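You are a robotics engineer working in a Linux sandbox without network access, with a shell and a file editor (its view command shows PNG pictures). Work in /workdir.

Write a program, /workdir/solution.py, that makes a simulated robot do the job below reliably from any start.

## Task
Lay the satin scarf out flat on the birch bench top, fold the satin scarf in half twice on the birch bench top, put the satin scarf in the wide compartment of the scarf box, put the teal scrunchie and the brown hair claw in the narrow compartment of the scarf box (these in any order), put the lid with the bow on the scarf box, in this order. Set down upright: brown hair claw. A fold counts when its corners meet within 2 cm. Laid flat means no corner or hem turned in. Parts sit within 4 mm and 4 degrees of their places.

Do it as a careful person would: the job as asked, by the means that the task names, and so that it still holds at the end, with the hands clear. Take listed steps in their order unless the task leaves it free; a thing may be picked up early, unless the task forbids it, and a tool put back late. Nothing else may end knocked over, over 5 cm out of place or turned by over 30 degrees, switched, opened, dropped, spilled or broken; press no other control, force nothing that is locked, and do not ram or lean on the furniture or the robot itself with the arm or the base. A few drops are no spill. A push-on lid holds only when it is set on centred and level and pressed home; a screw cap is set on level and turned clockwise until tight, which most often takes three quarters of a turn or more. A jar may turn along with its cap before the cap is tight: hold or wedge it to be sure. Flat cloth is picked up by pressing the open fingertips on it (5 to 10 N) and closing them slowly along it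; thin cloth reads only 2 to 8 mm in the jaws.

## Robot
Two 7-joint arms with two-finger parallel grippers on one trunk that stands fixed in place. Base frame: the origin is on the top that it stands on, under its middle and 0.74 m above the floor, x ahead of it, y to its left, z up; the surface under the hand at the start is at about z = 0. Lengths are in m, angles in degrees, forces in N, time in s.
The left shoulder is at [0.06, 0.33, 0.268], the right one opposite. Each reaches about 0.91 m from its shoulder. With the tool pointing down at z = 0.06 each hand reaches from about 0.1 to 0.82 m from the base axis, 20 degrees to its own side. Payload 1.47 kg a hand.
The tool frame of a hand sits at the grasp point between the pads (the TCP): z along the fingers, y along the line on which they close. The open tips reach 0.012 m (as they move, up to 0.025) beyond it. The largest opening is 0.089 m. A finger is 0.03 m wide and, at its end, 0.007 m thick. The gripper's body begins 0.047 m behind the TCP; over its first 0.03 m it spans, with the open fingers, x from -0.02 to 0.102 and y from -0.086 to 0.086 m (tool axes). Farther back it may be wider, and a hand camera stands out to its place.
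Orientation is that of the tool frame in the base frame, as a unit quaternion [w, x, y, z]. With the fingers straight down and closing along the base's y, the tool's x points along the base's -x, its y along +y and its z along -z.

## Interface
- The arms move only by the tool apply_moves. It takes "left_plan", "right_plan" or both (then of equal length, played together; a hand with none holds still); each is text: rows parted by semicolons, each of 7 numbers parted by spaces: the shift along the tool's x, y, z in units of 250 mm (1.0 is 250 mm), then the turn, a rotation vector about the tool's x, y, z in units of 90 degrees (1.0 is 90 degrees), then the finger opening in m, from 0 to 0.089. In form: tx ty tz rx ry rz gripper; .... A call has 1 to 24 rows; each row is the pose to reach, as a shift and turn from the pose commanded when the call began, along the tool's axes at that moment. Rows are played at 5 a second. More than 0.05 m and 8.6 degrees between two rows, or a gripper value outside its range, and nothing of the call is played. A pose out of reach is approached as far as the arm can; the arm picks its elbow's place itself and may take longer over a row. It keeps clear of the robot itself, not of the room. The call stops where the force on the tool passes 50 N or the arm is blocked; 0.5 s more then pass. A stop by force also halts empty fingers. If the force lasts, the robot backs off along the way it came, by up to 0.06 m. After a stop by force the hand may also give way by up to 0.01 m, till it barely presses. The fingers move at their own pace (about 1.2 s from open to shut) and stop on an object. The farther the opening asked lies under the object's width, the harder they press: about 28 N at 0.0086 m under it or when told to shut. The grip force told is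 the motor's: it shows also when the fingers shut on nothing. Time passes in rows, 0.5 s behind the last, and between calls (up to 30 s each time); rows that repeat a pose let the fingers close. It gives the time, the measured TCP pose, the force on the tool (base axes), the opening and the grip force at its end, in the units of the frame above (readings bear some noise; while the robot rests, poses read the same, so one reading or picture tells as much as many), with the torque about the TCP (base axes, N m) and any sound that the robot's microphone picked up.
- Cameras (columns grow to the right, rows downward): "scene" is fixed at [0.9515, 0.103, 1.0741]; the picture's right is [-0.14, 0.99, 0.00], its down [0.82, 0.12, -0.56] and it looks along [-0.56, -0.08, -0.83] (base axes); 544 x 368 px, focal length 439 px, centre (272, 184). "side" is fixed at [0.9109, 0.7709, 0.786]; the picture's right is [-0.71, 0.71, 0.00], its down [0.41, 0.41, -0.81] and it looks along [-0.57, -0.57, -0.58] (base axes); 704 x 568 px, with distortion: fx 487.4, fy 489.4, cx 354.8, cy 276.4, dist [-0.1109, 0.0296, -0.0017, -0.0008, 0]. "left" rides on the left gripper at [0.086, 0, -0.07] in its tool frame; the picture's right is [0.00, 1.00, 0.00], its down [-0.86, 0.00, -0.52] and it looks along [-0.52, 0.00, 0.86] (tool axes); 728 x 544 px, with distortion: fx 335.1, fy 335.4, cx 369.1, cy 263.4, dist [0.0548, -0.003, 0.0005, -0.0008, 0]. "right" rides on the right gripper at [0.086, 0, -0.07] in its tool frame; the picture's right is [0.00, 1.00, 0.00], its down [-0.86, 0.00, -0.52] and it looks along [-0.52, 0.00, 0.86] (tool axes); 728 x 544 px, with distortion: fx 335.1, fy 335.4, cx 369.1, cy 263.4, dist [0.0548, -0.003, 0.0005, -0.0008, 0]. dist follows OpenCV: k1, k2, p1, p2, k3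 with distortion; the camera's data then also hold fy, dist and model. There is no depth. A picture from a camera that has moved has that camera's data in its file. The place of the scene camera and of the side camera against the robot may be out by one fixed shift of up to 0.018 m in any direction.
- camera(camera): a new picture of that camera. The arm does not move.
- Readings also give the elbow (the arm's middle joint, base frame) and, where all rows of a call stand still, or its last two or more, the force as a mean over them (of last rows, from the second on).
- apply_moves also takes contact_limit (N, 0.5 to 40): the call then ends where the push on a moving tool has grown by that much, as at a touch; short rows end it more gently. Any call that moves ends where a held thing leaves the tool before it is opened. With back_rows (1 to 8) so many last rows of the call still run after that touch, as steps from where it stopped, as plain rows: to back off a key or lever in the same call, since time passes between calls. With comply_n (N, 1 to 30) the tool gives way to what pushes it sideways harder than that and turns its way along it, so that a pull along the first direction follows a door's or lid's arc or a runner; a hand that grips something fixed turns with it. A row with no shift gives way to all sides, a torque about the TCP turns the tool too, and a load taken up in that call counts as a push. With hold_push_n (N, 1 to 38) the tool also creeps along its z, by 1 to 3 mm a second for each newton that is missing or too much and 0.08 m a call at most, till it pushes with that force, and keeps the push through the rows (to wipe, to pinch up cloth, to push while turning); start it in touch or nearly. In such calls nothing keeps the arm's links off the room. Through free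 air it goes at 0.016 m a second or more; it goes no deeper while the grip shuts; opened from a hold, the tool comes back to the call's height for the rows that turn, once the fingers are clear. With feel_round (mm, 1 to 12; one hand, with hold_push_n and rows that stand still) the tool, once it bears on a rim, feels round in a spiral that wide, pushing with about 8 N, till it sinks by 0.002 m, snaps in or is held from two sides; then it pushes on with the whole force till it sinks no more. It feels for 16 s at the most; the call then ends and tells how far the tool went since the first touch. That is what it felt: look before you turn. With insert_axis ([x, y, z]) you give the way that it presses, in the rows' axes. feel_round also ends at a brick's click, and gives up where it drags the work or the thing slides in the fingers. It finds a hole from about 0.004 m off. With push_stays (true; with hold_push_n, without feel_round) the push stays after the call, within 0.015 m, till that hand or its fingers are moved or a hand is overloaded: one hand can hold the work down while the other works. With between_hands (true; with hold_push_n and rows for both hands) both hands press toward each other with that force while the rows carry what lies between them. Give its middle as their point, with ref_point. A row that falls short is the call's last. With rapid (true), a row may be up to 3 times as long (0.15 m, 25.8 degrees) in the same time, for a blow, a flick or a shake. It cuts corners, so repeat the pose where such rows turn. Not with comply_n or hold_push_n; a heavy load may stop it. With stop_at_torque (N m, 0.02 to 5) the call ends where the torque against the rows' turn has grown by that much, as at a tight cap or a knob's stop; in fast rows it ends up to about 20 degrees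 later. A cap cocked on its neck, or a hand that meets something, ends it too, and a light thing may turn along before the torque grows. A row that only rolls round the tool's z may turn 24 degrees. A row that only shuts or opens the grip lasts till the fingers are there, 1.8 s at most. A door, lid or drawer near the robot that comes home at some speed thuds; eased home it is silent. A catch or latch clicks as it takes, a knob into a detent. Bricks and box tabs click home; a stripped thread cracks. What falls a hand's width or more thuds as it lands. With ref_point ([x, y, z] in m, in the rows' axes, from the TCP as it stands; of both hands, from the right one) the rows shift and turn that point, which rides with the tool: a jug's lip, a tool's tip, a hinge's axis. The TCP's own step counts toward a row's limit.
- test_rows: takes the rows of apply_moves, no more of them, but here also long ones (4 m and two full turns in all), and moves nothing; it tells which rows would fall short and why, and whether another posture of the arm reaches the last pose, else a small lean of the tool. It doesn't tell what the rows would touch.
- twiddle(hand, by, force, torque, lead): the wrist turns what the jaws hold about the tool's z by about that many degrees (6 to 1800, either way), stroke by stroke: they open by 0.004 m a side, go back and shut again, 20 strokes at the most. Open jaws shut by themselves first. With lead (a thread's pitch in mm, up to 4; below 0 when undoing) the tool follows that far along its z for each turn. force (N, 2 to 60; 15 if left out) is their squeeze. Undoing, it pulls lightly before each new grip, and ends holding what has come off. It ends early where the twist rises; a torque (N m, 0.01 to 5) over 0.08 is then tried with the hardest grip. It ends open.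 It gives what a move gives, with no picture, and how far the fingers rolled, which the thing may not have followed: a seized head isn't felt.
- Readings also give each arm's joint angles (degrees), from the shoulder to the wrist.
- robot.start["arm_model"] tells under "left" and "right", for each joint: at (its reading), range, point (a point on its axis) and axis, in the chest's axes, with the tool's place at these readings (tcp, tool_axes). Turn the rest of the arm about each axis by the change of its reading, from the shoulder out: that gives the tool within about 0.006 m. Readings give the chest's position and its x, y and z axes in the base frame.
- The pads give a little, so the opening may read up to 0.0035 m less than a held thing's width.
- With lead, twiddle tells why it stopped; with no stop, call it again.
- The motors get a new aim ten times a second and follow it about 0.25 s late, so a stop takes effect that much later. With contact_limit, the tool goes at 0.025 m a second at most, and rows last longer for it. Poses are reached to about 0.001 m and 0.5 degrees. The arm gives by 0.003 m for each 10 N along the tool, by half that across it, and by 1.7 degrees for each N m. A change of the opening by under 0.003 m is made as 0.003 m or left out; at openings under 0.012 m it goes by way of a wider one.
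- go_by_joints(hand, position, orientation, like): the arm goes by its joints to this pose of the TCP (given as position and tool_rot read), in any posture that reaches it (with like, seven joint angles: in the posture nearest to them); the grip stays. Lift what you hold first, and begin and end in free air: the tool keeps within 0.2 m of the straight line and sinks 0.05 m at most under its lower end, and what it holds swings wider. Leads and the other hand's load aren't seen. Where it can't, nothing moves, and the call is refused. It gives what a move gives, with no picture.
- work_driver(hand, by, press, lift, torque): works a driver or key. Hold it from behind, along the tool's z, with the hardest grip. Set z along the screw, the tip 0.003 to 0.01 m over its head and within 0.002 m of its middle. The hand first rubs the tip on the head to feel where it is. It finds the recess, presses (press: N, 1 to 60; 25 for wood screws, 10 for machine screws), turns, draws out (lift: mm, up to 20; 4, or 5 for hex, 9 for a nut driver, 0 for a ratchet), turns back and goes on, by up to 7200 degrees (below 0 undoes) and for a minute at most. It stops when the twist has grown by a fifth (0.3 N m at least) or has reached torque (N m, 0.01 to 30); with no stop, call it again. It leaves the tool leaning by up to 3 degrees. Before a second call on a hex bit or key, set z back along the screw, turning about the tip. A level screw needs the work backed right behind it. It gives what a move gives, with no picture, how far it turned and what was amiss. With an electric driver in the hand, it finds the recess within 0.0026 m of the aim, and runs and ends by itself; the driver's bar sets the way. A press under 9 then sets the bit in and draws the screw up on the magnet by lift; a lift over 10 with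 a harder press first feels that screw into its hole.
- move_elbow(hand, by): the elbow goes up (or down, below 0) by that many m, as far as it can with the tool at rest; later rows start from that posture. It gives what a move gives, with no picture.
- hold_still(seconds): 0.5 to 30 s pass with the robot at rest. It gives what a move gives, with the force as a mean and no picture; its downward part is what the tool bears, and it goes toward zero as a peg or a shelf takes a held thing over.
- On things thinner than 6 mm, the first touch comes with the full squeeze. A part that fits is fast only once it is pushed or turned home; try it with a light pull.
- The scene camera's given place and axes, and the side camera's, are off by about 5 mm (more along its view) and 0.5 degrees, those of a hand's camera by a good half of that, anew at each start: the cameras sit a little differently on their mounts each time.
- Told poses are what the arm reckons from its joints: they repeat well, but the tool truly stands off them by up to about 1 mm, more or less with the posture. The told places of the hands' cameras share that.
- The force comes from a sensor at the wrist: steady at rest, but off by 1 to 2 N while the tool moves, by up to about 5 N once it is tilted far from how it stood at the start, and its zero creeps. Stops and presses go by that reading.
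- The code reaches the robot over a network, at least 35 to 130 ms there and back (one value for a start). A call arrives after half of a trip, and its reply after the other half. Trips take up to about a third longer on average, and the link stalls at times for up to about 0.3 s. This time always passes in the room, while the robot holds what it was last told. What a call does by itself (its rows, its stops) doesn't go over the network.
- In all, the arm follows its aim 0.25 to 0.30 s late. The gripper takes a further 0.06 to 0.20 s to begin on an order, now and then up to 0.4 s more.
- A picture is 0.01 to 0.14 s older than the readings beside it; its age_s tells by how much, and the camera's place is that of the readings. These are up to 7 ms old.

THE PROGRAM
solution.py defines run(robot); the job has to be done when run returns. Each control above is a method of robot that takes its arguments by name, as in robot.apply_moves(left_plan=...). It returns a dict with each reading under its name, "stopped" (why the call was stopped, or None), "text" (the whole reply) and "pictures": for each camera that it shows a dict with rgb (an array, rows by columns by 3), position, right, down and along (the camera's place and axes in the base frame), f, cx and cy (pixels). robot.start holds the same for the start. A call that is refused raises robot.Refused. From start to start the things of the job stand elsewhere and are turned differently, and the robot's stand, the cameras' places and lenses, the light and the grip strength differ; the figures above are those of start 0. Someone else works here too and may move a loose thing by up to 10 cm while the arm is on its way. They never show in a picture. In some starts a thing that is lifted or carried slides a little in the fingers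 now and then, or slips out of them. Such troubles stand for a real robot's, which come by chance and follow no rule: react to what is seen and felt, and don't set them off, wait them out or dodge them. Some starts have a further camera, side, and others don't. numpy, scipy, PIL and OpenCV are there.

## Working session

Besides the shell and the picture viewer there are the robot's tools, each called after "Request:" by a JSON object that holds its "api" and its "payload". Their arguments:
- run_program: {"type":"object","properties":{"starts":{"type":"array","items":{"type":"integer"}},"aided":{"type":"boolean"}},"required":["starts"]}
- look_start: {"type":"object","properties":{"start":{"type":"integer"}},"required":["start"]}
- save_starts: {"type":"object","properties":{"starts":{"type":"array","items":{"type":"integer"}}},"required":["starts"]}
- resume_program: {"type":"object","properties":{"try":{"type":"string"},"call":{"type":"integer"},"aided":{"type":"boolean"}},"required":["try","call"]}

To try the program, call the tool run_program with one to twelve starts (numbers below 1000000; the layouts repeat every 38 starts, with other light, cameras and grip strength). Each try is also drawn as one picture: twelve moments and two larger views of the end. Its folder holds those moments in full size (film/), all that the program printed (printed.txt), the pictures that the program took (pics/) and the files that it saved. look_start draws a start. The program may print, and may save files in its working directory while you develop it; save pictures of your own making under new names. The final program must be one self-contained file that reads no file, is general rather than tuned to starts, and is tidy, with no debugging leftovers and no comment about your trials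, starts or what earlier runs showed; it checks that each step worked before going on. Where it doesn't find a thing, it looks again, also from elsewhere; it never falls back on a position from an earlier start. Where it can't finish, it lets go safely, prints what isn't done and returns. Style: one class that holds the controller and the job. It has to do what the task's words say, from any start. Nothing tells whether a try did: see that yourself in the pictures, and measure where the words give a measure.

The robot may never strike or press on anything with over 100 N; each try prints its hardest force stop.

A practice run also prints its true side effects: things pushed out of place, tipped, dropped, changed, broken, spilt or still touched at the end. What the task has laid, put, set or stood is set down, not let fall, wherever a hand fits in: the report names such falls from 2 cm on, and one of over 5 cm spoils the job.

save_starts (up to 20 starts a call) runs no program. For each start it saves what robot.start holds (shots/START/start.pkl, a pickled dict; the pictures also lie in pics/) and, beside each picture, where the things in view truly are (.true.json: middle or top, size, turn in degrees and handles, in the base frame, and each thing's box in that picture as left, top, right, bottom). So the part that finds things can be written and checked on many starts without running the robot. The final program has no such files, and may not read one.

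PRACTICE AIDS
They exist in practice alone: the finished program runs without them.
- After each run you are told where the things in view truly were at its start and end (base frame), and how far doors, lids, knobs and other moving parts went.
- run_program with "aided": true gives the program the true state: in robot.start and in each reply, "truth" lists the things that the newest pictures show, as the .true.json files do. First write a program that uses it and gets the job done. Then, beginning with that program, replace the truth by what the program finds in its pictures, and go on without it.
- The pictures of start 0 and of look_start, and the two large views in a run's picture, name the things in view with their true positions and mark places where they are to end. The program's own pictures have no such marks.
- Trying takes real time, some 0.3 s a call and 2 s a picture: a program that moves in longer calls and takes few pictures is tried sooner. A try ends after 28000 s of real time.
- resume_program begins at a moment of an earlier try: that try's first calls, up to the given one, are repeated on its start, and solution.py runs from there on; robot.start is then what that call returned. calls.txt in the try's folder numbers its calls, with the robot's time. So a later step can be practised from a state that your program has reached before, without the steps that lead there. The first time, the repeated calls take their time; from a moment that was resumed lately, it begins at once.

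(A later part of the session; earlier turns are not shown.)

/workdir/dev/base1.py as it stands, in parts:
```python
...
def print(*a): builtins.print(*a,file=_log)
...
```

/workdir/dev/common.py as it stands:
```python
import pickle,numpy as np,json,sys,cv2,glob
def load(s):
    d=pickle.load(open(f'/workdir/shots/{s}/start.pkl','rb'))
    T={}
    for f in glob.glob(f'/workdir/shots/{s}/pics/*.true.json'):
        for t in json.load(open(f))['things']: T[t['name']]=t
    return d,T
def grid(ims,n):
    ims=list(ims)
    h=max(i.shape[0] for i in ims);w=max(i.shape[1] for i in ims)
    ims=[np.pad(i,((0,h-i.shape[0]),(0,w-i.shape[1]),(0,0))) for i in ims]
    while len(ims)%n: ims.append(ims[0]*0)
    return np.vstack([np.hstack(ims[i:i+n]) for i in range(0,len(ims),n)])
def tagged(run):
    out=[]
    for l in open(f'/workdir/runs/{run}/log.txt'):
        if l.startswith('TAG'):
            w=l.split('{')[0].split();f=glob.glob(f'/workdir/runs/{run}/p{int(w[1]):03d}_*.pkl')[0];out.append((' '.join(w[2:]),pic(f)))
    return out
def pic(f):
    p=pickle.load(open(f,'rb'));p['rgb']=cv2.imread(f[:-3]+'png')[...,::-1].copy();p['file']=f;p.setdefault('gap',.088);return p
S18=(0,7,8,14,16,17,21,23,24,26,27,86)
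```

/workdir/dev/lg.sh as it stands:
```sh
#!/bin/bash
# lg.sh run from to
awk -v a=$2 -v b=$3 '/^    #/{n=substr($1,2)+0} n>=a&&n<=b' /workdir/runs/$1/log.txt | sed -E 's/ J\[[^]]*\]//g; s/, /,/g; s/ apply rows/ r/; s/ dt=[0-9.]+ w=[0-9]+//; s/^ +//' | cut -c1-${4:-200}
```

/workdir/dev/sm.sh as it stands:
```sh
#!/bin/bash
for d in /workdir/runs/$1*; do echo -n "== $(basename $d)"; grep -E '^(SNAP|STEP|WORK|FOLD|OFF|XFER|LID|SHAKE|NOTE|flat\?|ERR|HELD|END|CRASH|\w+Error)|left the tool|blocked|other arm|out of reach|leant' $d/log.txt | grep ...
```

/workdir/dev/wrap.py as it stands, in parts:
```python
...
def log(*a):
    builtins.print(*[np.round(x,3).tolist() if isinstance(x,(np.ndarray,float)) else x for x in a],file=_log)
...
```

View /workdir/dev/m.png

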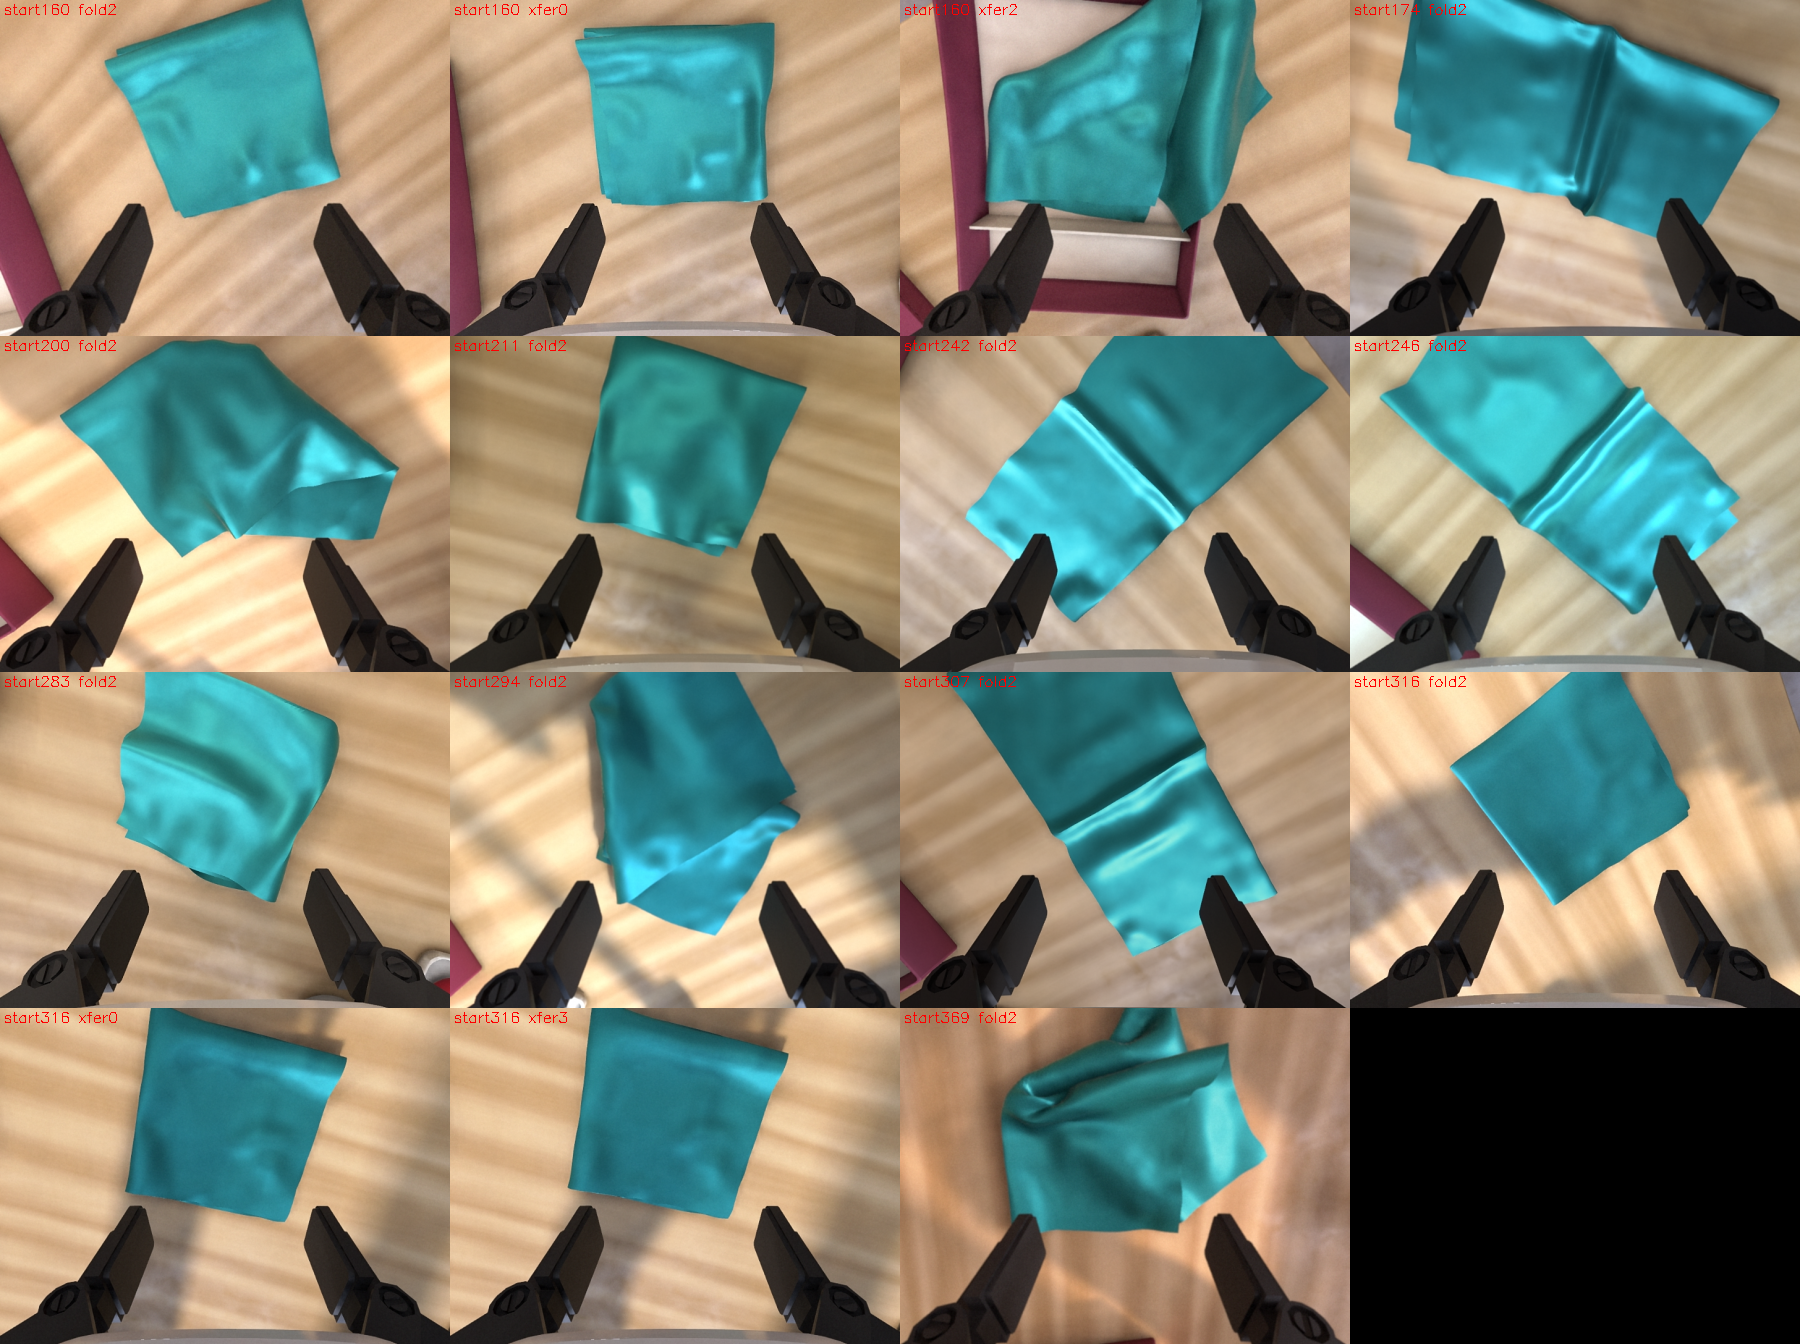

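```bash
cd /workdir/dev; cat src_020/g_fold.py; ./sm.sh 020 'out of reach, approached as far as the arm can: row 1( /|$)|^flat|^STEP|^NOTE' | grep -E '^ (FOLD 2|XFER)|^==' | cut -c1-260
```

```text
    # ---- Folding. Both hands pinch one edge at its ends and bring it over to the opposite edge.

    def fold_paths(self, near, far, layers):
        """The strain and the paths, by hand, that bring two corners onto two others."""
        ahead, plans = unit(np.sum(far - near, axis=0)), []
        depth = FOLD_DEPTH + 0.003 * (layers - 1)
        for hands, lean in itertools.product((HANDS, HANDS[::-1]), (22, 11)):
            choices = {}
            for hand, corner, goal, other in zip(hands, near, far, near[::-1]):
                span = goal - corner - (2 * depth + 0.003) * ahead
                arc = np.array([pose(share * span, z, 0, share**2 * lean * ahead) for share, z in FOLD_ARC])
                arc[-1, 2] += 0.004 * (layers - 1) + 0.0002 * (22 - lean)
                grips = self.pinch_poses(corner + depth * ahead + FOLD_INSET * unit(other - corner), ahead, 0.2)
                choices[hand] = [(cost + 0.1 * (22 - lean), grip + arc) for cost, grip in grips]
            plans.append(self.easiest(choices))
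        return min(plans, key=lambda plan: plan[0])

    def plan_fold(self, corners, layers):
        """The cost of the best fold with what follows it, its paths, and the corners that move and that stay."""
        plans = []
        for ring in (np.roll(corners, -edge, axis=0) for edge in range(4)):
            near, far = ring[:2], ring[:1:-1]
            crease = (near + far) / 2
            if length(far - near).min() > 0.75 * SCARF:
                cost, paths = self.fold_paths(near, far, layers)
                cost += 2 * over(cost, MAX_STRAIN) + 400 * over(0.012, self.room(ring).min())
                if layers == 1:
                    cost += self.plan_fold(np.vstack([crease, ring[2:]]), 2)[0]
                else:
                    cost += self.plan_boxing(crease.mean(axis=0), unit(np.sum(far - near, axis=0)))[0] / 2
                plans.append((cost, paths, near, far))
        return min(plans, key=lambda plan: plan[0])

    def corner_offset(self, picture, corner, outward, sideways):
        """How far a corner of the cloth lies from where it was thought to be, by the two hems that meet in it."""
        steps, offset = np.arange(-0.022, 0.03, 0.0005), np.zeros(2)
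        for out, along, inset in ((outward, sideways, FOLD_INSET), (sideways, outward, 0.022)):
            places = corner - np.linspace(inset - 0.007, inset + 0.007, 7)[:, None, None] * along + steps[:, None] * out
            teal = self.sampled(picture, self.teal(picture), places, 0.002)[0] > 0.5
            hems = [steps[line].max() for line in teal if line[:5].any() and not line[-1]]
            offset += out * np.median(hems or 0)
        return offset

    def fold_over(self, corners, layers):
        """One go at a fold. The hems are measured anew before the pinch and again before the edge is set down."""
        def offsets(targets, outward):
            return np.array([self.corner_offset(self.picture(hand), target, outward, unit(target - other))
                             for hand, target, other in zip(paths, targets, targets[::-1])])

        _, paths, near, far = self.plan_fold(corners, layers)
        ahead = self.fold_way = unit(np.sum(far - near, axis=0))
        self.travel({hand: shifted(path[0], z=CLEAR_HEIGHT) for hand, path in paths.items()}, BITE)
        at_start = offsets(near, -ahead)
        if length(at_start).max() > 0.02:
            return
        paths = {hand: shifted(path, offset) for (hand, path), offset in zip(paths.items(), at_start)}
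        held = self.pinch({hand: path[0] for hand, path in paths.items()}, BITE + 0.003 * (layers - 1), sweep=ahead,
                          push=5 + 3 * layers)
        going = (len(held) == 2 and self.move({hand: path[1] for hand, path in paths.items()}, step=0.02)
                 and self.move({hand: path[2:-1] for hand, path in paths.items()}, step=0.025))
        if not going or len(self.holding(HANDS)) < 2:
            done = length(paths["left"][:, :3] - self.aim["left"][:3]).argmin()
            self.move({hand: shifted(path[done::-1], -0.003 * ahead, 0.007) for hand, path in paths.items()}, step=0.025)
            self.let_go({hand: -ahead for hand in paths}, BITE)
            return
        at_end = offsets(far, ahead)
        lengthwise = (at_end - at_start) @ ahead + 0.8 * np.clip(at_end @ ahead - 0.002, 0, 0.012) + 0.003 * layers - 0.005
        sideways = np.mean(at_end - at_start, axis=0) @ leftward(ahead) * leftward(ahead)
        self.move({hand: shifted(path[-1], along * ahead + sideways) for (hand, path), along in zip(paths.items(), lengthwise)},
                  step=0.015)
        self.pay_out(ahead)

    def pay_out(self, ahead):
        """Open the jaws a little and draw them on, so that the gathered hem runs out flat."""
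        rows = {hand: [shifted(self.aim[hand], step * ahead, 0.002) for step in np.linspace(0.004, 0.05, 7)] for hand in HANDS}
        if not self.play(rows, {hand: 0.012 for hand in HANDS}):
            self.set_jaws(HANDS, 0.02)
        self.move({hand: shifted(self.aim[hand], z=0.05) for hand in HANDS})

    def is_folded(self, outline, times):
        """Whether the outline is the oblong of a scarf folded so many times."""
        if times == 0:
            return self.lies_flat(outline)
        corners = self.corners_of(outline)
        sides = np.sort(length(corners - np.roll(corners, 1, axis=0)))
        excess = sides - SCARF / np.array([2, 2, times, times])
        return 0.95 < self.area(outline) * 2**times / SCARF**2 < 1 + 0.035 * times and -0.016 < excess.min() < excess.max() < 0.013

    def fold(self, outline, layers):
        """Fold the scarf in half; gives its new outline."""
        for _ in range(3):
            self.fold_over(self.corners_of(outline), layers)
            outline = self.look_at_scarf()[0]
            if self.is_folded(outline, layers):
                return outline
            if not self.is_folded(outline, layers - 1):
                break
        raise Unfinished("the corners of a fold do not meet")

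    # ---- The folded scarf goes into the box, hanging from the middle of its last crease.

    def plan_boxing(self, crease, inward):
        lays = []
        for ahead in way(self.places["box"][3] + np.arange(0, 360, 90)):
            turn = wrap(heading(-ahead) - heading(inward))
            lays.append((0.003 * abs(turn), Lay(self.in_box(WIDE_MIDDLE) + 0.07 * ahead, ahead, turn, 0.16, 0.23, 0.007)))
        return self.plan_carry({"left": (crease + 0.016 * inward, inward)}, lays)

    def lift_into_box(self, outline, inward):
        corners = self.corners_of(outline)
        sides = np.roll(corners, -1, axis=0) - corners
        edge = np.argmax(leftward(sides) @ inward)
        inward = leftward(unit(sides[edge]))
        _, poses, lay = self.plan_boxing(corners[edge] + sides[edge] / 2, inward)
        if self.pinch(poses, 0.028, floor=0.001, sweep=inward, push=10):
            self.carry(poses, lay, opening=0.016)

    def box_scarf(self):
        outline = self.fold(self.fold(self.lay_flat(), 1), 2)
        for _ in range(3):
            self.lift_into_box(outline, self.fold_way)
            outline = self.look_at_scarf()[0]
            if outside(outline, self.in_box(WIDE_MIDDLE), self.places["box"][3], (0.21, 0.21)).max() < 0.008:
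                return
            if not self.is_folded(outline, 2):
                break
        raise Unfinished("the scarf does not lie folded in the wide compartment")

== 020_start122WORK [370 -150] -30 47 narrow [1 0] 
== 020_start134WORK [410 -150] 0 48 narrow [0 0] LOSTl#47 
 FOLD 2 t=224 #138 6 2.6/2.8 22 flat [-349 -346 0 -4][23 84 87 -4][2 1][-1 0][4 2][4 2] HELD 6.8 3.2 [13 -6][-2 0][6 8][6 8] 92 [-42 -76 12 3][8 84 79 -18] ERR 2 False 318 [332 55 342 19] .89 ERR 1 False 47 [332 55 342 19] .44 free [94 -11 117 106][25 277 66 -
 FOLD 2 t=419 #257 3 2.0/2.3 22 flat [-343 -347 -6 -4][85 85 84 48][2 0][-1 -2][3 -2][3 -2] HELD .0 3.2 ERR 2 False 351 [171 344 163 354] 1.92 ERR 1 True 38 [171 344 163 354] .96 
 FOLD 2 t=439 #273 3 2.1/2.1 22 flat [-339 -350 -5 -2][89 84 86 50][-2 7][-4 -1][0 -1][0 -1] HELD 2.0 3.6 [2 -4][-4 -4][7 0][7 0] 92 [-69 -116 -3 2][92 67 86 51] ERR 2 True 31 [172 178 179 176] 1.0 free [40 34 43 49][84 83 82 56] 
 XFER 3 #294 .2 0 before [-2 -8 1 9][8 6 6 -20] -1 HELD 1.5 boxed [86 -29 2 -59][-28 65 67 -105] ERR 3 183 ERR 2 False 183 [148 159 222 170] 1.11 MEET#341 MEET#343 MEET#344 LID False 0 .0 .021 LID True 29 .3 .05 END t=618 wall=3501 
== 020_start137WORK [330 30] -45 23 narrow [-1 2] 
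 FOLD 2 t=188 #113 46 .6/4.3 22 flat [-354 -353 -2 -6][-75 -87 -87 -78][0 6][0 6][3 1][0 0] HELD 4.7 3.9 [4 4][4 4][1 7][-2 2] 92 [-81 -81 2 0][-65 -84 -92 -80] REACH#130 REACH#132 ERR 2 True 14 [173 179 179 172] 1.01 free [2 -2 9 8][-81 -89 -91 -81] 
 XFER 3 #137 .1 -5 before [-2 -7 5 4][5 -3 -6 4] -3 HELD 2.0 boxed [-14 -6 29 -9][51 -50 -32 31] ERR 3 101 ERR 2 False 101 [162 167 169 191] 1.1 SHAKE 
 FOLD 2 t=385 #231 -57 .2/14.3 28 flat [-347 -348 -7 2][72 85 90 68][2 -3][4 -1][0 7][0 7] HELD 3.1 3.9 [-6 -3][-11 -2][-1 13][-1 13] 92 [-86 -84 -12 -2][59 76 86 65] ERR 2 True 32 [160 177 171 188] 1.04 free [-3 -10 -21 -7][63 75 90 69] 
 XFER 3 #254 .4 2 before [6 0 -8 2][-12 0 17 -5] -6 HELD .0 boxed [5 0 -8 2][-13 1 17 -6] ERR 3 33 ERR 2 True 33 [163 177 168 184] 1.03 
 XFER 3 #267 .2 91 before [6 0 -8 2][-12 1 17 -6] -5 HELD .0 boxed [-13 1 17 -6][-5 0 8 -2] ERR 3 33 ERR 2 True 33 [162 177 175 180] 1.03 
 XFER 3 #282 -.2 1 before [6 0 -8 2][-13 1 17 -6] -6 HELD .8 boxed [5 1 -8 2][-13 1 17 -6] ERR 3 33 ERR 2 True 33 [162 177 169 186] 1.04 LID False 0 .3 .021 LID False 1 .2 .021 LID True 29 .0 .049 END t=616 wall=3152 
== 020_start164WORK [370 -30] -45 51 narrow [-1 0] 
 FOLD 2 t=177 #105 -136 .2/4.0 22 flat [-343 -350 0 -2][86 90 88 78][-2 3][0 -1][-3 3][-3 3] HELD 2.0 3.9 [1 0][0 -2][4 8][4 8] 92 [-65 -163 -2 -3][79 -16 88 78] ERR 2 True 181 [179 178 175 171] 1.01 free [-19 -143 -5 -5][79 -27 90 81] 
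 XFER 0 #125 .0 9 before [26 -108 41 40][20 -72 30 21] -2 HELD .0 boxed [29 -118 46 42][16 -56 24 16] ERR 3 182 ERR 2 True 182 [178 176 176 172] 1.02 
 XFER 0 #139 .0 7 before [27 -109 42 40][20 -71 30 21] -2 HELD .0 boxed [29 -117 45 43][17 -59 25 16] ERR 3 182 ERR 2 True 182 [178 176 176 172] 1.01 
 XFER 0 #153 .0 6 before [27 -109 42 40][21 -72 30 21] -2 HELD .0 boxed [29 -116 44 42][18 -61 26 17] ERR 3 182 ERR 2 True 182 [177 178 175 173] 1.01 
== 020_start169WORK [330 -80] -45 48 narrow [2 -1] LOSTl#29 WORK [330 -80] -45 48 narrow [2 -1] 
== 020_start179WORK [450 -80] 0 33 narrow [-1 0] END t=132 wall=517 
== 020_start40WORK [430 -70] 0 54 narrow [1 1] SHAKE LOSTr#127 END t=385 wall=2569 
== 020_start52WORK [320 -90] -45 42 narrow [-1 0] 
 FOLD 2 t=156 #92 -126 .2/4.0 22 flat [-355 -351 -1 -5][85 86 87 82][-3 1][-4 0][0 7][0 7] HELD 2.0 .0 ERR 2 False 349 [167 354 171 350] 1.97 ERR 1 True 5 [167 354 171 350] .99 
 FOLD 2 t=175 #107 -125 .3/4.0 22 flat [-349 -347 0 -4][85 85 87 83][-2 0][-1 -2][0 2][0 2] HELD 2.9 3.6 [2 4][-1 -1][7 2][7 2] 92 [-77 -78 3 0][80 69 91 86] MEET#124 ERR 2 True 25 [179 176 173 172] .99 free [1 -11 7 5][88 81 94 90] 
 XFER 1 #129 .0 -3 before [1 -12 7 4][0 -7 5 1] -2 HELD 1.3 LOSTl#141 boxed [0 -10 6 4][0 -6 5 1] ERR 3 23 ERR 2 True 23 [178 175 172 175] 1.0 
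 XFER 1 #150 .0 -4 before [0 -11 7 4][0 -5 5 0] -3 HELD .0 boxed [0 -11 7 4][0 -6 5 1] ERR 3 23 ERR 2 True 23 [177 175 173 177] 1.0 
 XFER 1 #165 .0 -5 before [0 -11 7 4][0 -5 4 1] -2 HELD .4 boxed [0 -11 7 4][0 -5 5 0] ERR 3 23 ERR 2 True 23 [177 175 175 174] 1.0 SHAKE LOSTr#312 END t=670 wall=4159 
== 020_start59WORK [400 0] -45 51 narrow [-1 1] 
 FOLD 2 t=180 #108 -130 .5/4.2 22 flat [-350 -353 -4 -7][87 85 85 82][1 1][-3 -2][2 8][2 8] HELD 3.3 3.3 [6 5][-2 2][1 13][1 13] 92 [-83 -81 3 0][79 80 86 83] ERR 2 True 12 [177 177 173 174] 1.0 free [6 0 10 9][90 86 88 86] 
 XFER 1 #130 .0 -10 before [0 -6 4 3][2 0 0 -2] -1 HELD .0 boxed [0 -6 4 3][2 0 0 -2] ERR 3 11 ERR 2 True 11 [177 175 173 174] 1.01 
 XFER 1 #144 .0 -10 before [0 -6 4 3][2 1 0 -2] -1 HELD .0 boxed [0 -6 4 3][2 0 0 -2] ERR 3 11 ERR 2 True 11 [177 177 173 174] 1.01 
 XFER 1 #159 .0 -11 before [0 -6 4 2][2 1 0 -2] -1 HELD .0 boxed [0 -6 4 3][2 0 0 -2] ERR 3 11 ERR 2 True 11 [175 177 172 176] 1.0 LOSTr#205 
 FOLD 2 t=445 #279 138 1.4/5.1 28 flat [-352 -353 -1 -3][85 81 88 84][2 2][1 0][0 -3][0 -3] HELD 3.3 2.9 [-1 7][-1 -2][1 -7][1 -7] 92 [-72 -78 -1 -3][85 79 94 89] ERR 2 True 13 [172 175 173 176] .98 free [1 -6 2 1][88 85 95 91] 
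 XFER 1 #305 .1 89 before [2 -6 2 1][-2 -4 5 1] REACH#306 REACH#310 REACH#314 REACH#337 REACH#347 REACH#351 REACH#355 REACH#376 REACH#386 REACH#390 REACH#394 REACH#402 REACH#406 REACH#410 REACH#418 REACH#422 REACH#426 END t=658 wall=3441 
== 020_start81WORK [400 -150] 0 48 narrow [1 -1] SHAKE LOSTr#101 
 FOLD 2 t=269 #152 -11 3.1/3.4 21 flat [-353 -347 -3 -2][-2 88 89 10][2 3][0 1][2 -1][2 -1] HELD 2.4 3.6 [6 -1][0 -2][7 3][7 3] 92 [-26 -85 3 5][-33 80 88 15] ERR 2 True 121 [173 182 181 174] 1.04 free [17 4 11 24][-23 77 98 19] 
 XFER 2 #173 .1 8 before [-5 -6 4 7][-66 35 55 -25] -9 HELD 1.5 boxed [47 -72 -18 43][79 96 -85 -90] ERR 3 223 ERR 2 False 224 [142 136 252 233] 1.21 SHAKE 
== 020_start89WORK [410 -70] 0 51 narrow [1 -1] 
 FOLD 2 t=208 #128 -11 1.9/12.6 21 flat [-349 -349 1 -1][-10 -86 -87 -10][3 -1][3 -1][0 3][-1 2] HELD 1.9 1.9 [3 2][3 2][-2 0][-2 -2] 92 [-15 -81 -2 -3][44 -81 -85 -22] REACH#146 ERR 2 True 129 [174 179 165 171] .98 free [13 -56 -1 6][31 -74 -91 -21] 
 XFER 2 #152 .1 17 before [16 -43 13 14][72 -39 -52 19] -7 HELD 1.9 boxed [22 5 -69 42][3 -20 34 -17] ERR 3 131 ERR 2 False 131 [187 161 90 176] .72 SHAKE LOSTl#228 SHAKE 
== 020_start98WORK [390 -10] -45 51 narrow [0 1] 
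 FOLD 2 t=154 #90 -136 .3/4.0 22 flat [-353 -348 0 -4][21 83 88 1][-1 2][0 2][1 4][1 4] HELD 1.9 2.4 [14 0][-3 4][3 14][3 14] 92 [-103 -77 15 9][24 79 82 -6] ERR 2 True 93 [175 177 174 172] 1.01 free [50 29 38 44][28 75 85 -8] 
 XFER 2 #110 .2 -7 before [9 -10 -1 2][-17 30 40 -53] -2 HELD 1.6 boxed [59 -97 -36 74][7 79 -29 -57] ERR 3 219 ERR 2 False 219 [148 231 190 204] 1.39 
 FOLD 2 t=337 #202 -134 .3/4.8 22 flat [-349 -347 -2 -1][71 89 88 87][2 2][-1 -1][0 4][0 4] HELD 2.4 3.2 [12 17][4 -2][17 -9][17 -9] 92 [-87 -82 5 5][70 70 104 102] ERR 2 False 36 [180 190 172 173] 1.09 ERR 1 False 18 [180 190 172 173] .55 free [16 1 21 21][91
 FOLD 2 t=520 #311 -137 .5/2.4 22 flat [-346 -345 -6 -2][83 87 84 84][2 1][2 0][1 1][1 1] HELD 3.5 3.5 [5 9][-1 3][3 2][3 2] 92 [-74 -81 -2 2][77 83 88 87] ERR 2 True 7 [176 177 169 169] .99 free [8 6 8 12][84 89 87 87] 
 XFER 2 #333 -.4 -1 before [0 -3 -1 4][-3 2 0 1] -1 HELD .0 boxed [1 -2 -1 2][-1 4 -2 -1] ERR 3 7 ERR 2 True 7 [168 177 171 170] .98 
 XFER 2 #346 -.1 -6 before [1 -2 -1 2][-1 4 -2 -1] 2 HELD 1.9 boxed [58 -70 -49 61][26 23 33 -82] ERR 3 169 ERR 2 False 169 [83 281 116 282] 1.09 LID False 0 .1 .021 LID False 32 1.7 .053 END t=697 wall=3905 
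```

```bash
cd /workdir/dev; ./lg.sh 021_start307 77 90 260; ./lg.sh 021_start316 138 147 260;  grep -E '^  pic' ../runs/021_start316/log.txt | tail -3
```

```text
#78 r 7 {'rapid': True} t=132 |l [0.41,0.035,0.112] F[-0.2,-0.1,-0.1] gap 0.0356/0.0 |r [0.409,-0.088,0.11] F[-0.2,0.6,0.1] gap 0.0365/0.1
#79 r 2  t=134 |l [0.411,0.035,0.042] F[0.0,-0.1,0.0] gap 0.0356/0.1 |r [0.409,-0.088,0.04] F[0.3,0.6,0.5] gap 0.0365/0.1
#80 r 4 {'contact_limit': 15} t=135 |l [0.413,0.035,0.026] F[-0.1,-0.4,5.2] gap 0.0359/0.9 |r [0.411,-0.087,0.026] F[-0.6,-0.2,9.0] gap 0.0367/0.7
#81 r 1  t=136 |l [0.413,0.034,0.026] F[-0.2,0.3,7.9] gap 0.0359/0.6 |r [0.411,-0.087,0.026] F[-0.8,-0.4,10.7] gap 0.0367/1.4
#82 r 1  t=136 |l [0.413,0.034,0.026] F[-0.4,0.4,7.8] gap 0.0359/0.3 |r [0.411,-0.087,0.026] F[-1.0,-0.5,10.8] gap 0.0367/1.2
#83 r 1  t=137 |l [0.413,0.034,0.026] F[-0.2,0.4,7.9] gap 0.0359/0.6 |r [0.411,-0.087,0.026] F[-0.9,-0.5,10.8] gap 0.0367/1.4
#84 r 8  t=139 |l [0.413,0.034,0.026] F[0.5,-0.7,6.6] gap 0.0024/5.5 |r [0.411,-0.086,0.026] F[-0.7,1.0,9.7] gap 0.0019/27.8
#85 r 3  t=141 |l [0.411,0.036,0.037] F[0.0,-0.9,-0.3] gap 0.0024/4.9 |r [0.409,-0.088,0.035] F[0.0,1.2,0.3] gap 0.0016/27.6
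HELD 2.4 1.6
#86 r 1  t=142 |l [0.411,0.035,0.031] F[0.6,-0.9,-0.1] gap 0.0024/5.1 |r [0.409,-0.088,0.029] F[-0.2,1.3,0.1] gap 0.0016/27.2
#87 r 1  t=143 |l [0.411,0.035,0.031] F[0.2,0.1,-0.1] gap 0.0356/0.1 |r [0.409,-0.088,0.029] F[-0.3,0.6,0.1] gap 0.0356/0.1
#88 r 9 {'rapid': True} t=145 |l [0.404,0.492,0.146] F[0.1,-0.2,-0.3] gap 0.0356/0.0 |r [0.36,-0.0,0.494] F[-0.1,0.4,0.6] gap 0.088/0.0
pic 89 right [[0.578,0.057,0.003],[0.24,0.063,0.001],[0.239,0.056,0.0],[0.58,0.055,0.0]] 0.48 0.015
ERR 2 False 341 [338 174 345 173] 1.93
ERR 1 True 7 [338 174 345 173] 0.97
FOLD 2 t=145 #89 0 0 3.6 off 1
SNAP flat [-169 -170 171 169] [3 -4 0 2] z 15
#90 r 7 {'rapid': True} t=149 |l [0.409,0.035,0.111] F[-0.1,0.1,0.2] gap 0.0356/0.0 |r [0.408,-0.09,0.11] F[-0.2,0.6,0.2] gap 0.0351/0.0
#139 r 6 {'rapid': True} t=235 |l [0.42,0.014,0.114] F[-0.4,0.1,-0.1] gap 0.036/0.1 |r [0.334,-0.07,0.111] F[0.3,0.0,-0.2] gap 0.036/0.0
#140 r 2  t=237 |l [0.419,0.015,0.044] F[-0.1,-0.3,-0.2] gap 0.036/0.1 |r [0.333,-0.07,0.041] F[0.2,0.1,0.1] gap 0.036/0.1
#141 r 4 {'contact_limit': 15} t=239 |l [0.421,0.014,0.029] F[-0.9,0.6,5.5] gap 0.0365/0.4 |r [0.334,-0.069,0.026] F[-0.6,-0.7,8.3] gap 0.0365/1.0
#142 r 1  t=239 |l [0.421,0.014,0.029] F[-1.4,0.0,7.4] gap 0.0365/1.0 |r [0.334,-0.068,0.026] F[-0.9,-0.9,10.4] gap 0.0365/0.9
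#143 r 1  t=240 |l [0.421,0.014,0.029] F[-1.5,0.0,7.4] gap 0.0365/1.0 |r [0.334,-0.068,0.026] F[-1.0,-0.8,10.2] gap 0.0365/1.0
#144 r 1  t=241 |l [0.421,0.014,0.029] F[-1.5,0.0,7.5] gap 0.0365/0.7 |r [0.334,-0.068,0.026] F[-0.8,-0.8,10.2] gap 0.0365/0.4
#145 r 8  t=243 |l [0.422,0.013,0.029] F[-1.2,0.0,8.9] gap 0.0036/5.4 |r [0.335,-0.068,0.027] F[0.5,0.2,10.9] gap 0.0029/2.8
#146 r 2  t=244 |l [0.42,0.014,0.038] F[-0.6,-0.5,0.1] gap 0.0031/4.8 |r [0.332,-0.069,0.036] F[0.5,0.2,-0.2] gap 0.0029/3.5
HELD 3.1 2.9
#147 r 10  t=247 |l [0.53,-0.093,0.227] F[0.7,1.2,11.9] gap 0.0031/4.5 |r [0.442,-0.18,0.214] F[-0.8,-1.0,-12.1] gap 0.0029/3.0
  pic 174 right [[0.253, -0.039, 0.001], [0.257, -0.043, 0.0], [0.261, -0.032, 0.0], [0.256, -0.04, 0.002]] 0.25 0.019
  pic 176 right [[0.253, -0.039, 0.001], [0.257, -0.043, 0.0], [0.261, -0.032, 0.0], [0.256, -0.04, 0.002]] 0.25 0.019
  pic 188 right [[0.259, -0.035, 0.001], [0.262, -0.039, 0.0], [0.266, -0.028, 0.0], [0.261, -0.035, 0.002]] 0.26 0.019
```

```bash
cd /workdir/dev; cat > gs.py <<'E'
import re,glob,sys
for d in sorted(glob.glob('/workdir/runs/02[01]*')):
    L=open(d+'/log.txt').read().split('\n');ctx='';out=[];last=''
    for l in L:
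        if l.startswith('FOLD'): ctx='F'+l.split()[1]
        if l.startswith('XFER'): ctx='X'
        if l.startswith('flat?'): ctx='s'
        if l.startswith('    #'): last=l
        if l.startswith('HELD'):
            out.append(ctx+':'+','.join('%.1f/%.0f'%(float(a)*1e3,float(b)) for a,b in re.findall(r'gap ([-\d.e]+)/([-\d.]+)',last)))
    print(d[14:],*out)
E
python3 gs.py; ./lg.sh 021_start316 147 152 260; ./lg.sh 021_start160 94 108 260
```

```text
020_start122
020_start134 F1:2.4/3,2.0/5 F2:6.8/16,3.2/28 F1:2.0/4,1.5/28 F1:2.0/10,3.2/10 F2:0.0/0,3.2/29 F2:2.0/5,3.6/9 X:1.5/28
020_start137 F1:2.0/4,1.6/24 F2:4.7/7,3.9/7 X:2.0/5 F1:2.0/3,2.0/3 F2:3.1/8,3.9/6 X:0.0/19 X:0.0/20 X:0.8/0
020_start164 F1:2.0/4,2.0/3 F2:3.9/10,2.0/3 X:0.0/22 X:0.0/0 X:0.0/23 F1:2.0/5,2.0/3
020_start169 F1:1.9/4,1.9/3
020_start179
020_start40
020_start52 F1:1.6/28,2.0/6 F2:0.0/23,2.0/28 F2:3.6/7,2.9/9 X:1.3/0 X:0.0/22 X:0.4/0
020_start59 F1:2.0/24,2.0/2 F2:3.3/24,3.3/24 X:0.0/19 X:0.0/20 X:0.0/19 F1:2.0/7,2.0/4 F2:2.9/6,3.3/24
020_start81 F1:2.0/21,2.4/2 F2:2.4/3,3.6/21 X:1.5/7 F1:2.0/21,0.9/21 F1:2.4/3,2.0/21
020_start89 F1:1.9/3,1.9/28 F2:1.9/5,1.9/3 X:1.9/3 F1:1.9/5,1.9/3
020_start98 F1:1.9/4,1.6/28 F2:2.4/5,1.9/8 X:1.6/28 F1:1.9/4,1.9/5 F2:3.2/6,2.4/5 F1:1.9/5,1.9/3 F2:3.5/28,3.5/5 X:0.0/0 X:1.9/9
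021_start160 F1:2.0/8,2.0/25 F2:3.2/6,2.9/7 X:2.3/12 X:2.0/4
021_start174 F1:2.1/5,2.1/5 F2:2.1/28,2.1/3 F2:2.1/4,1.7/28 F2:2.1/4,1.7/28
021_start200 F1:1.9/5,1.9/5 F2:1.9/3
021_start211 F1:1.7/28,1.7/28 F2:2.4/3
021_start242 F1:2.0/6,2.0/10 F2:2.8/3,1.6/28 F2:3.2/8,1.6/28 F2:3.6/8,2.0/10
021_start246 F1:1.6/28,1.6/28 F2:1.6/28,2.1/28 F2:2.3/8,2.3/11 F2:2.3/12,2.9/3
021_start283 F1:1.5/28,1.5/28 F2:1.9/28
021_start294 F1:1.9/2,1.9/20 F2:1.5/20
021_start307 F1:1.6/28,1.6/28 F2:2.4/5,1.6/28 F2:2.7/3,1.9/28 F2:2.4/5,1.9/27
021_start316 F1:1.9/24,1.9/4 F2:3.1/5,2.9/4 X:3.1/4 X:0.7/0
021_start369 F1:1.5/28,2.0/28 F2:1.5/28
021_start403
#147 r 10  t=247 |l [0.53,-0.093,0.227] F[0.7,1.2,11.9] gap 0.0031/4.5 |r [0.442,-0.18,0.214] F[-0.8,-1.0,-12.1] gap 0.0029/3.0
#148 r 11  t=250 |l [0.372,0.07,0.035] F[-2.1,4.6,23.4] gap 0.0031/4.3 |r [0.283,-0.026,0.028] F[2.1,-5.2,-20.0] gap 0.0043/6.5
pic 149 scene [[0.405,-0.15,0.001],[0.408,-0.148,0.0],[0.391,-0.146,0.0],[0.398,-0.151,0.001]] 0.25 0.024
TAG 149 down
#150 r 7  t=252 |l [0.354,0.084,0.118] F[-2.8,3.0,18.2] gap 0.0365/0.1 |r [0.265,-0.014,0.11] F[2.8,-3.0,-18.3] gap 0.0365/0.0
#151 r 6 {'rapid': True} t=255 |l [0.405,0.492,0.146] F[-0.5,-0.1,0.1] gap 0.0365/0.0 |r [0.307,-0.059,0.498] F[0.0,0.0,-0.3] gap 0.0876/0.1
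#152 move_ rows 1 {'hand': 'right','by': 0.3} t=256 |l [0.405,0.492,0.146] F[-0.6,-0.2,0.1] gap 0.0365/0.0 |r [0.308,-0.059,0.497] F[-0.1,0.2,-0.2] gap 0.0876/0.0
! 152 right hand out of reach,approached as far as the arm can: row 1
NOTE wd#152
#95 r 7 {'rapid': True} t=167 |l [0.319,-0.119,0.111] F[-0.2,-0.4,0.2] gap 0.0356/0.1 |r [0.422,-0.175,0.111] F[-0.1,0.1,-0.2] gap 0.0356/0.1
#96 r 2  t=168 |l [0.319,-0.12,0.042] F[-0.1,-0.4,0.0] gap 0.0356/0.0 |r [0.422,-0.174,0.041] F[-0.3,0.1,-0.3] gap 0.0356/0.1
#97 r 4 {'contact_limit': 15} t=169 |l [0.32,-0.122,0.028] F[-1.1,0.0,8.9] gap 0.036/0.3 |r [0.423,-0.175,0.026] F[-0.8,0.0,5.9] gap 0.036/0.2
#98 r 1  t=170 |l [0.32,-0.122,0.028] F[-1.1,-0.3,9.9] gap 0.036/0.8 |r [0.424,-0.174,0.026] F[-1.6,0.0,10.3] gap 0.036/0.9
#99 r 8  t=172 |l [0.321,-0.123,0.029] F[0.4,-1.5,9.8] gap 0.0036/7.0 |r [0.424,-0.174,0.026] F[-0.5,0.5,8.7] gap 0.0029/7.7
#100 r 2  t=174 |l [0.319,-0.119,0.037] F[0.2,-0.1,0.3] gap 0.0032/5.5 |r [0.422,-0.175,0.036] F[-0.1,0.3,-0.4] gap 0.0029/6.9
HELD 3.2 2.9
#101 r 10  t=177 |l [0.39,0.006,0.214] F[-0.3,-0.4,-0.1] gap 0.0032/6.0 |r [0.498,-0.048,0.217] F[-0.2,0.3,-0.2] gap 0.0029/7.4
#102 r 11  t=181 |l [0.278,-0.188,0.03] F[-0.1,-0.4,0.7] gap 0.0036/7.1 |r [0.385,-0.245,0.033] F[0.2,-0.5,0.9] gap 0.0032/8.8
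pic 103 scene [[0.325,-0.03,0.0],[0.337,-0.029,0.002],[0.326,-0.03,0.001],[0.328,-0.032,0.004]] 0.25 0.022
TAG 103 down
#104 r 7  t=184 |l [0.266,-0.206,0.115] F[-0.1,-0.2,0.0] gap 0.0356/0.0 |r [0.375,-0.263,0.117] F[0.4,-0.4,-1.1] gap 0.036/0.1
#105 r 18 {'rapid': True} t=189 |l [0.405,0.49,0.145] F[-0.3,-0.3,0.0] gap 0.0356/0.1 |r [0.328,-0.115,0.495] F[-0.4,0.2,-0.8] gap 0.088/0.1
#106 move_ rows 1 {'hand': 'right','by': 0.3} t=190 |l [0.405,0.49,0.145] F[-0.3,-0.4,0.1] gap 0.0356/0.0 |r [0.328,-0.115,0.495] F[-0.4,0.3,-0.7] gap 0.088/0.1
! 106 right hand out of reach,approached as far as the arm can: row 1
pic 107 right [[0.324,-0.03,0.0],[0.337,-0.029,0.002],[0.326,-0.03,0.001],[0.327,-0.032,0.004]] 0.26 0.019
ERR 2 True 13 [165 169 171 179] 1.0
SNAP free [-2 -1 5 -2] [0 2 -7 4] z 19
#108 r 5 {'rapid': True} t=192 |l [0.404,0.49,0.145] F[-0.1,-0.2,0.1] gap 0.0356/0.1 |r [0.321,-0.099,0.126] F[-0.5,0.4,-0.7] gap 0.088/0.1
```

```bash
cd /workdir/dev; python3 - <<'E'
from common import *
a=cv2.imread('/workdir/runs/021_start316/p149_scene.png');b=cv2.imread('/workdir/runs/021_start160/p103_scene.png')
cv2.imwrite('m.png',np.hstack([cv2.resize(i[0:260,100:400],None,fx=3,fy=3,interpolation=cv2.INTER_CUBIC) for i in (a,b)]))
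E
grep -E '^    #(146|147|148|150) ' ../runs/021_start316/log.txt | grep -oE 'J\[[^]]*\]' | paste - -
```

```text
J[19, 22, 16, 123, 17, 39, 64]	J[6, 6, 36, 148, -8, 26, 7]
J[28, 34, 14, 71, 3, 75, 84]	J[0, -16, 17, 137, 11, 51, -33]
J[10, 8, 29, 150, 44, 12, 40]	J[-4, 16, 61, 146, -58, 37, 62]
J[8, -14, 28, 153, 39, 31, 49]	J[4, -14, 60, 148, -7, 37, 25]
```

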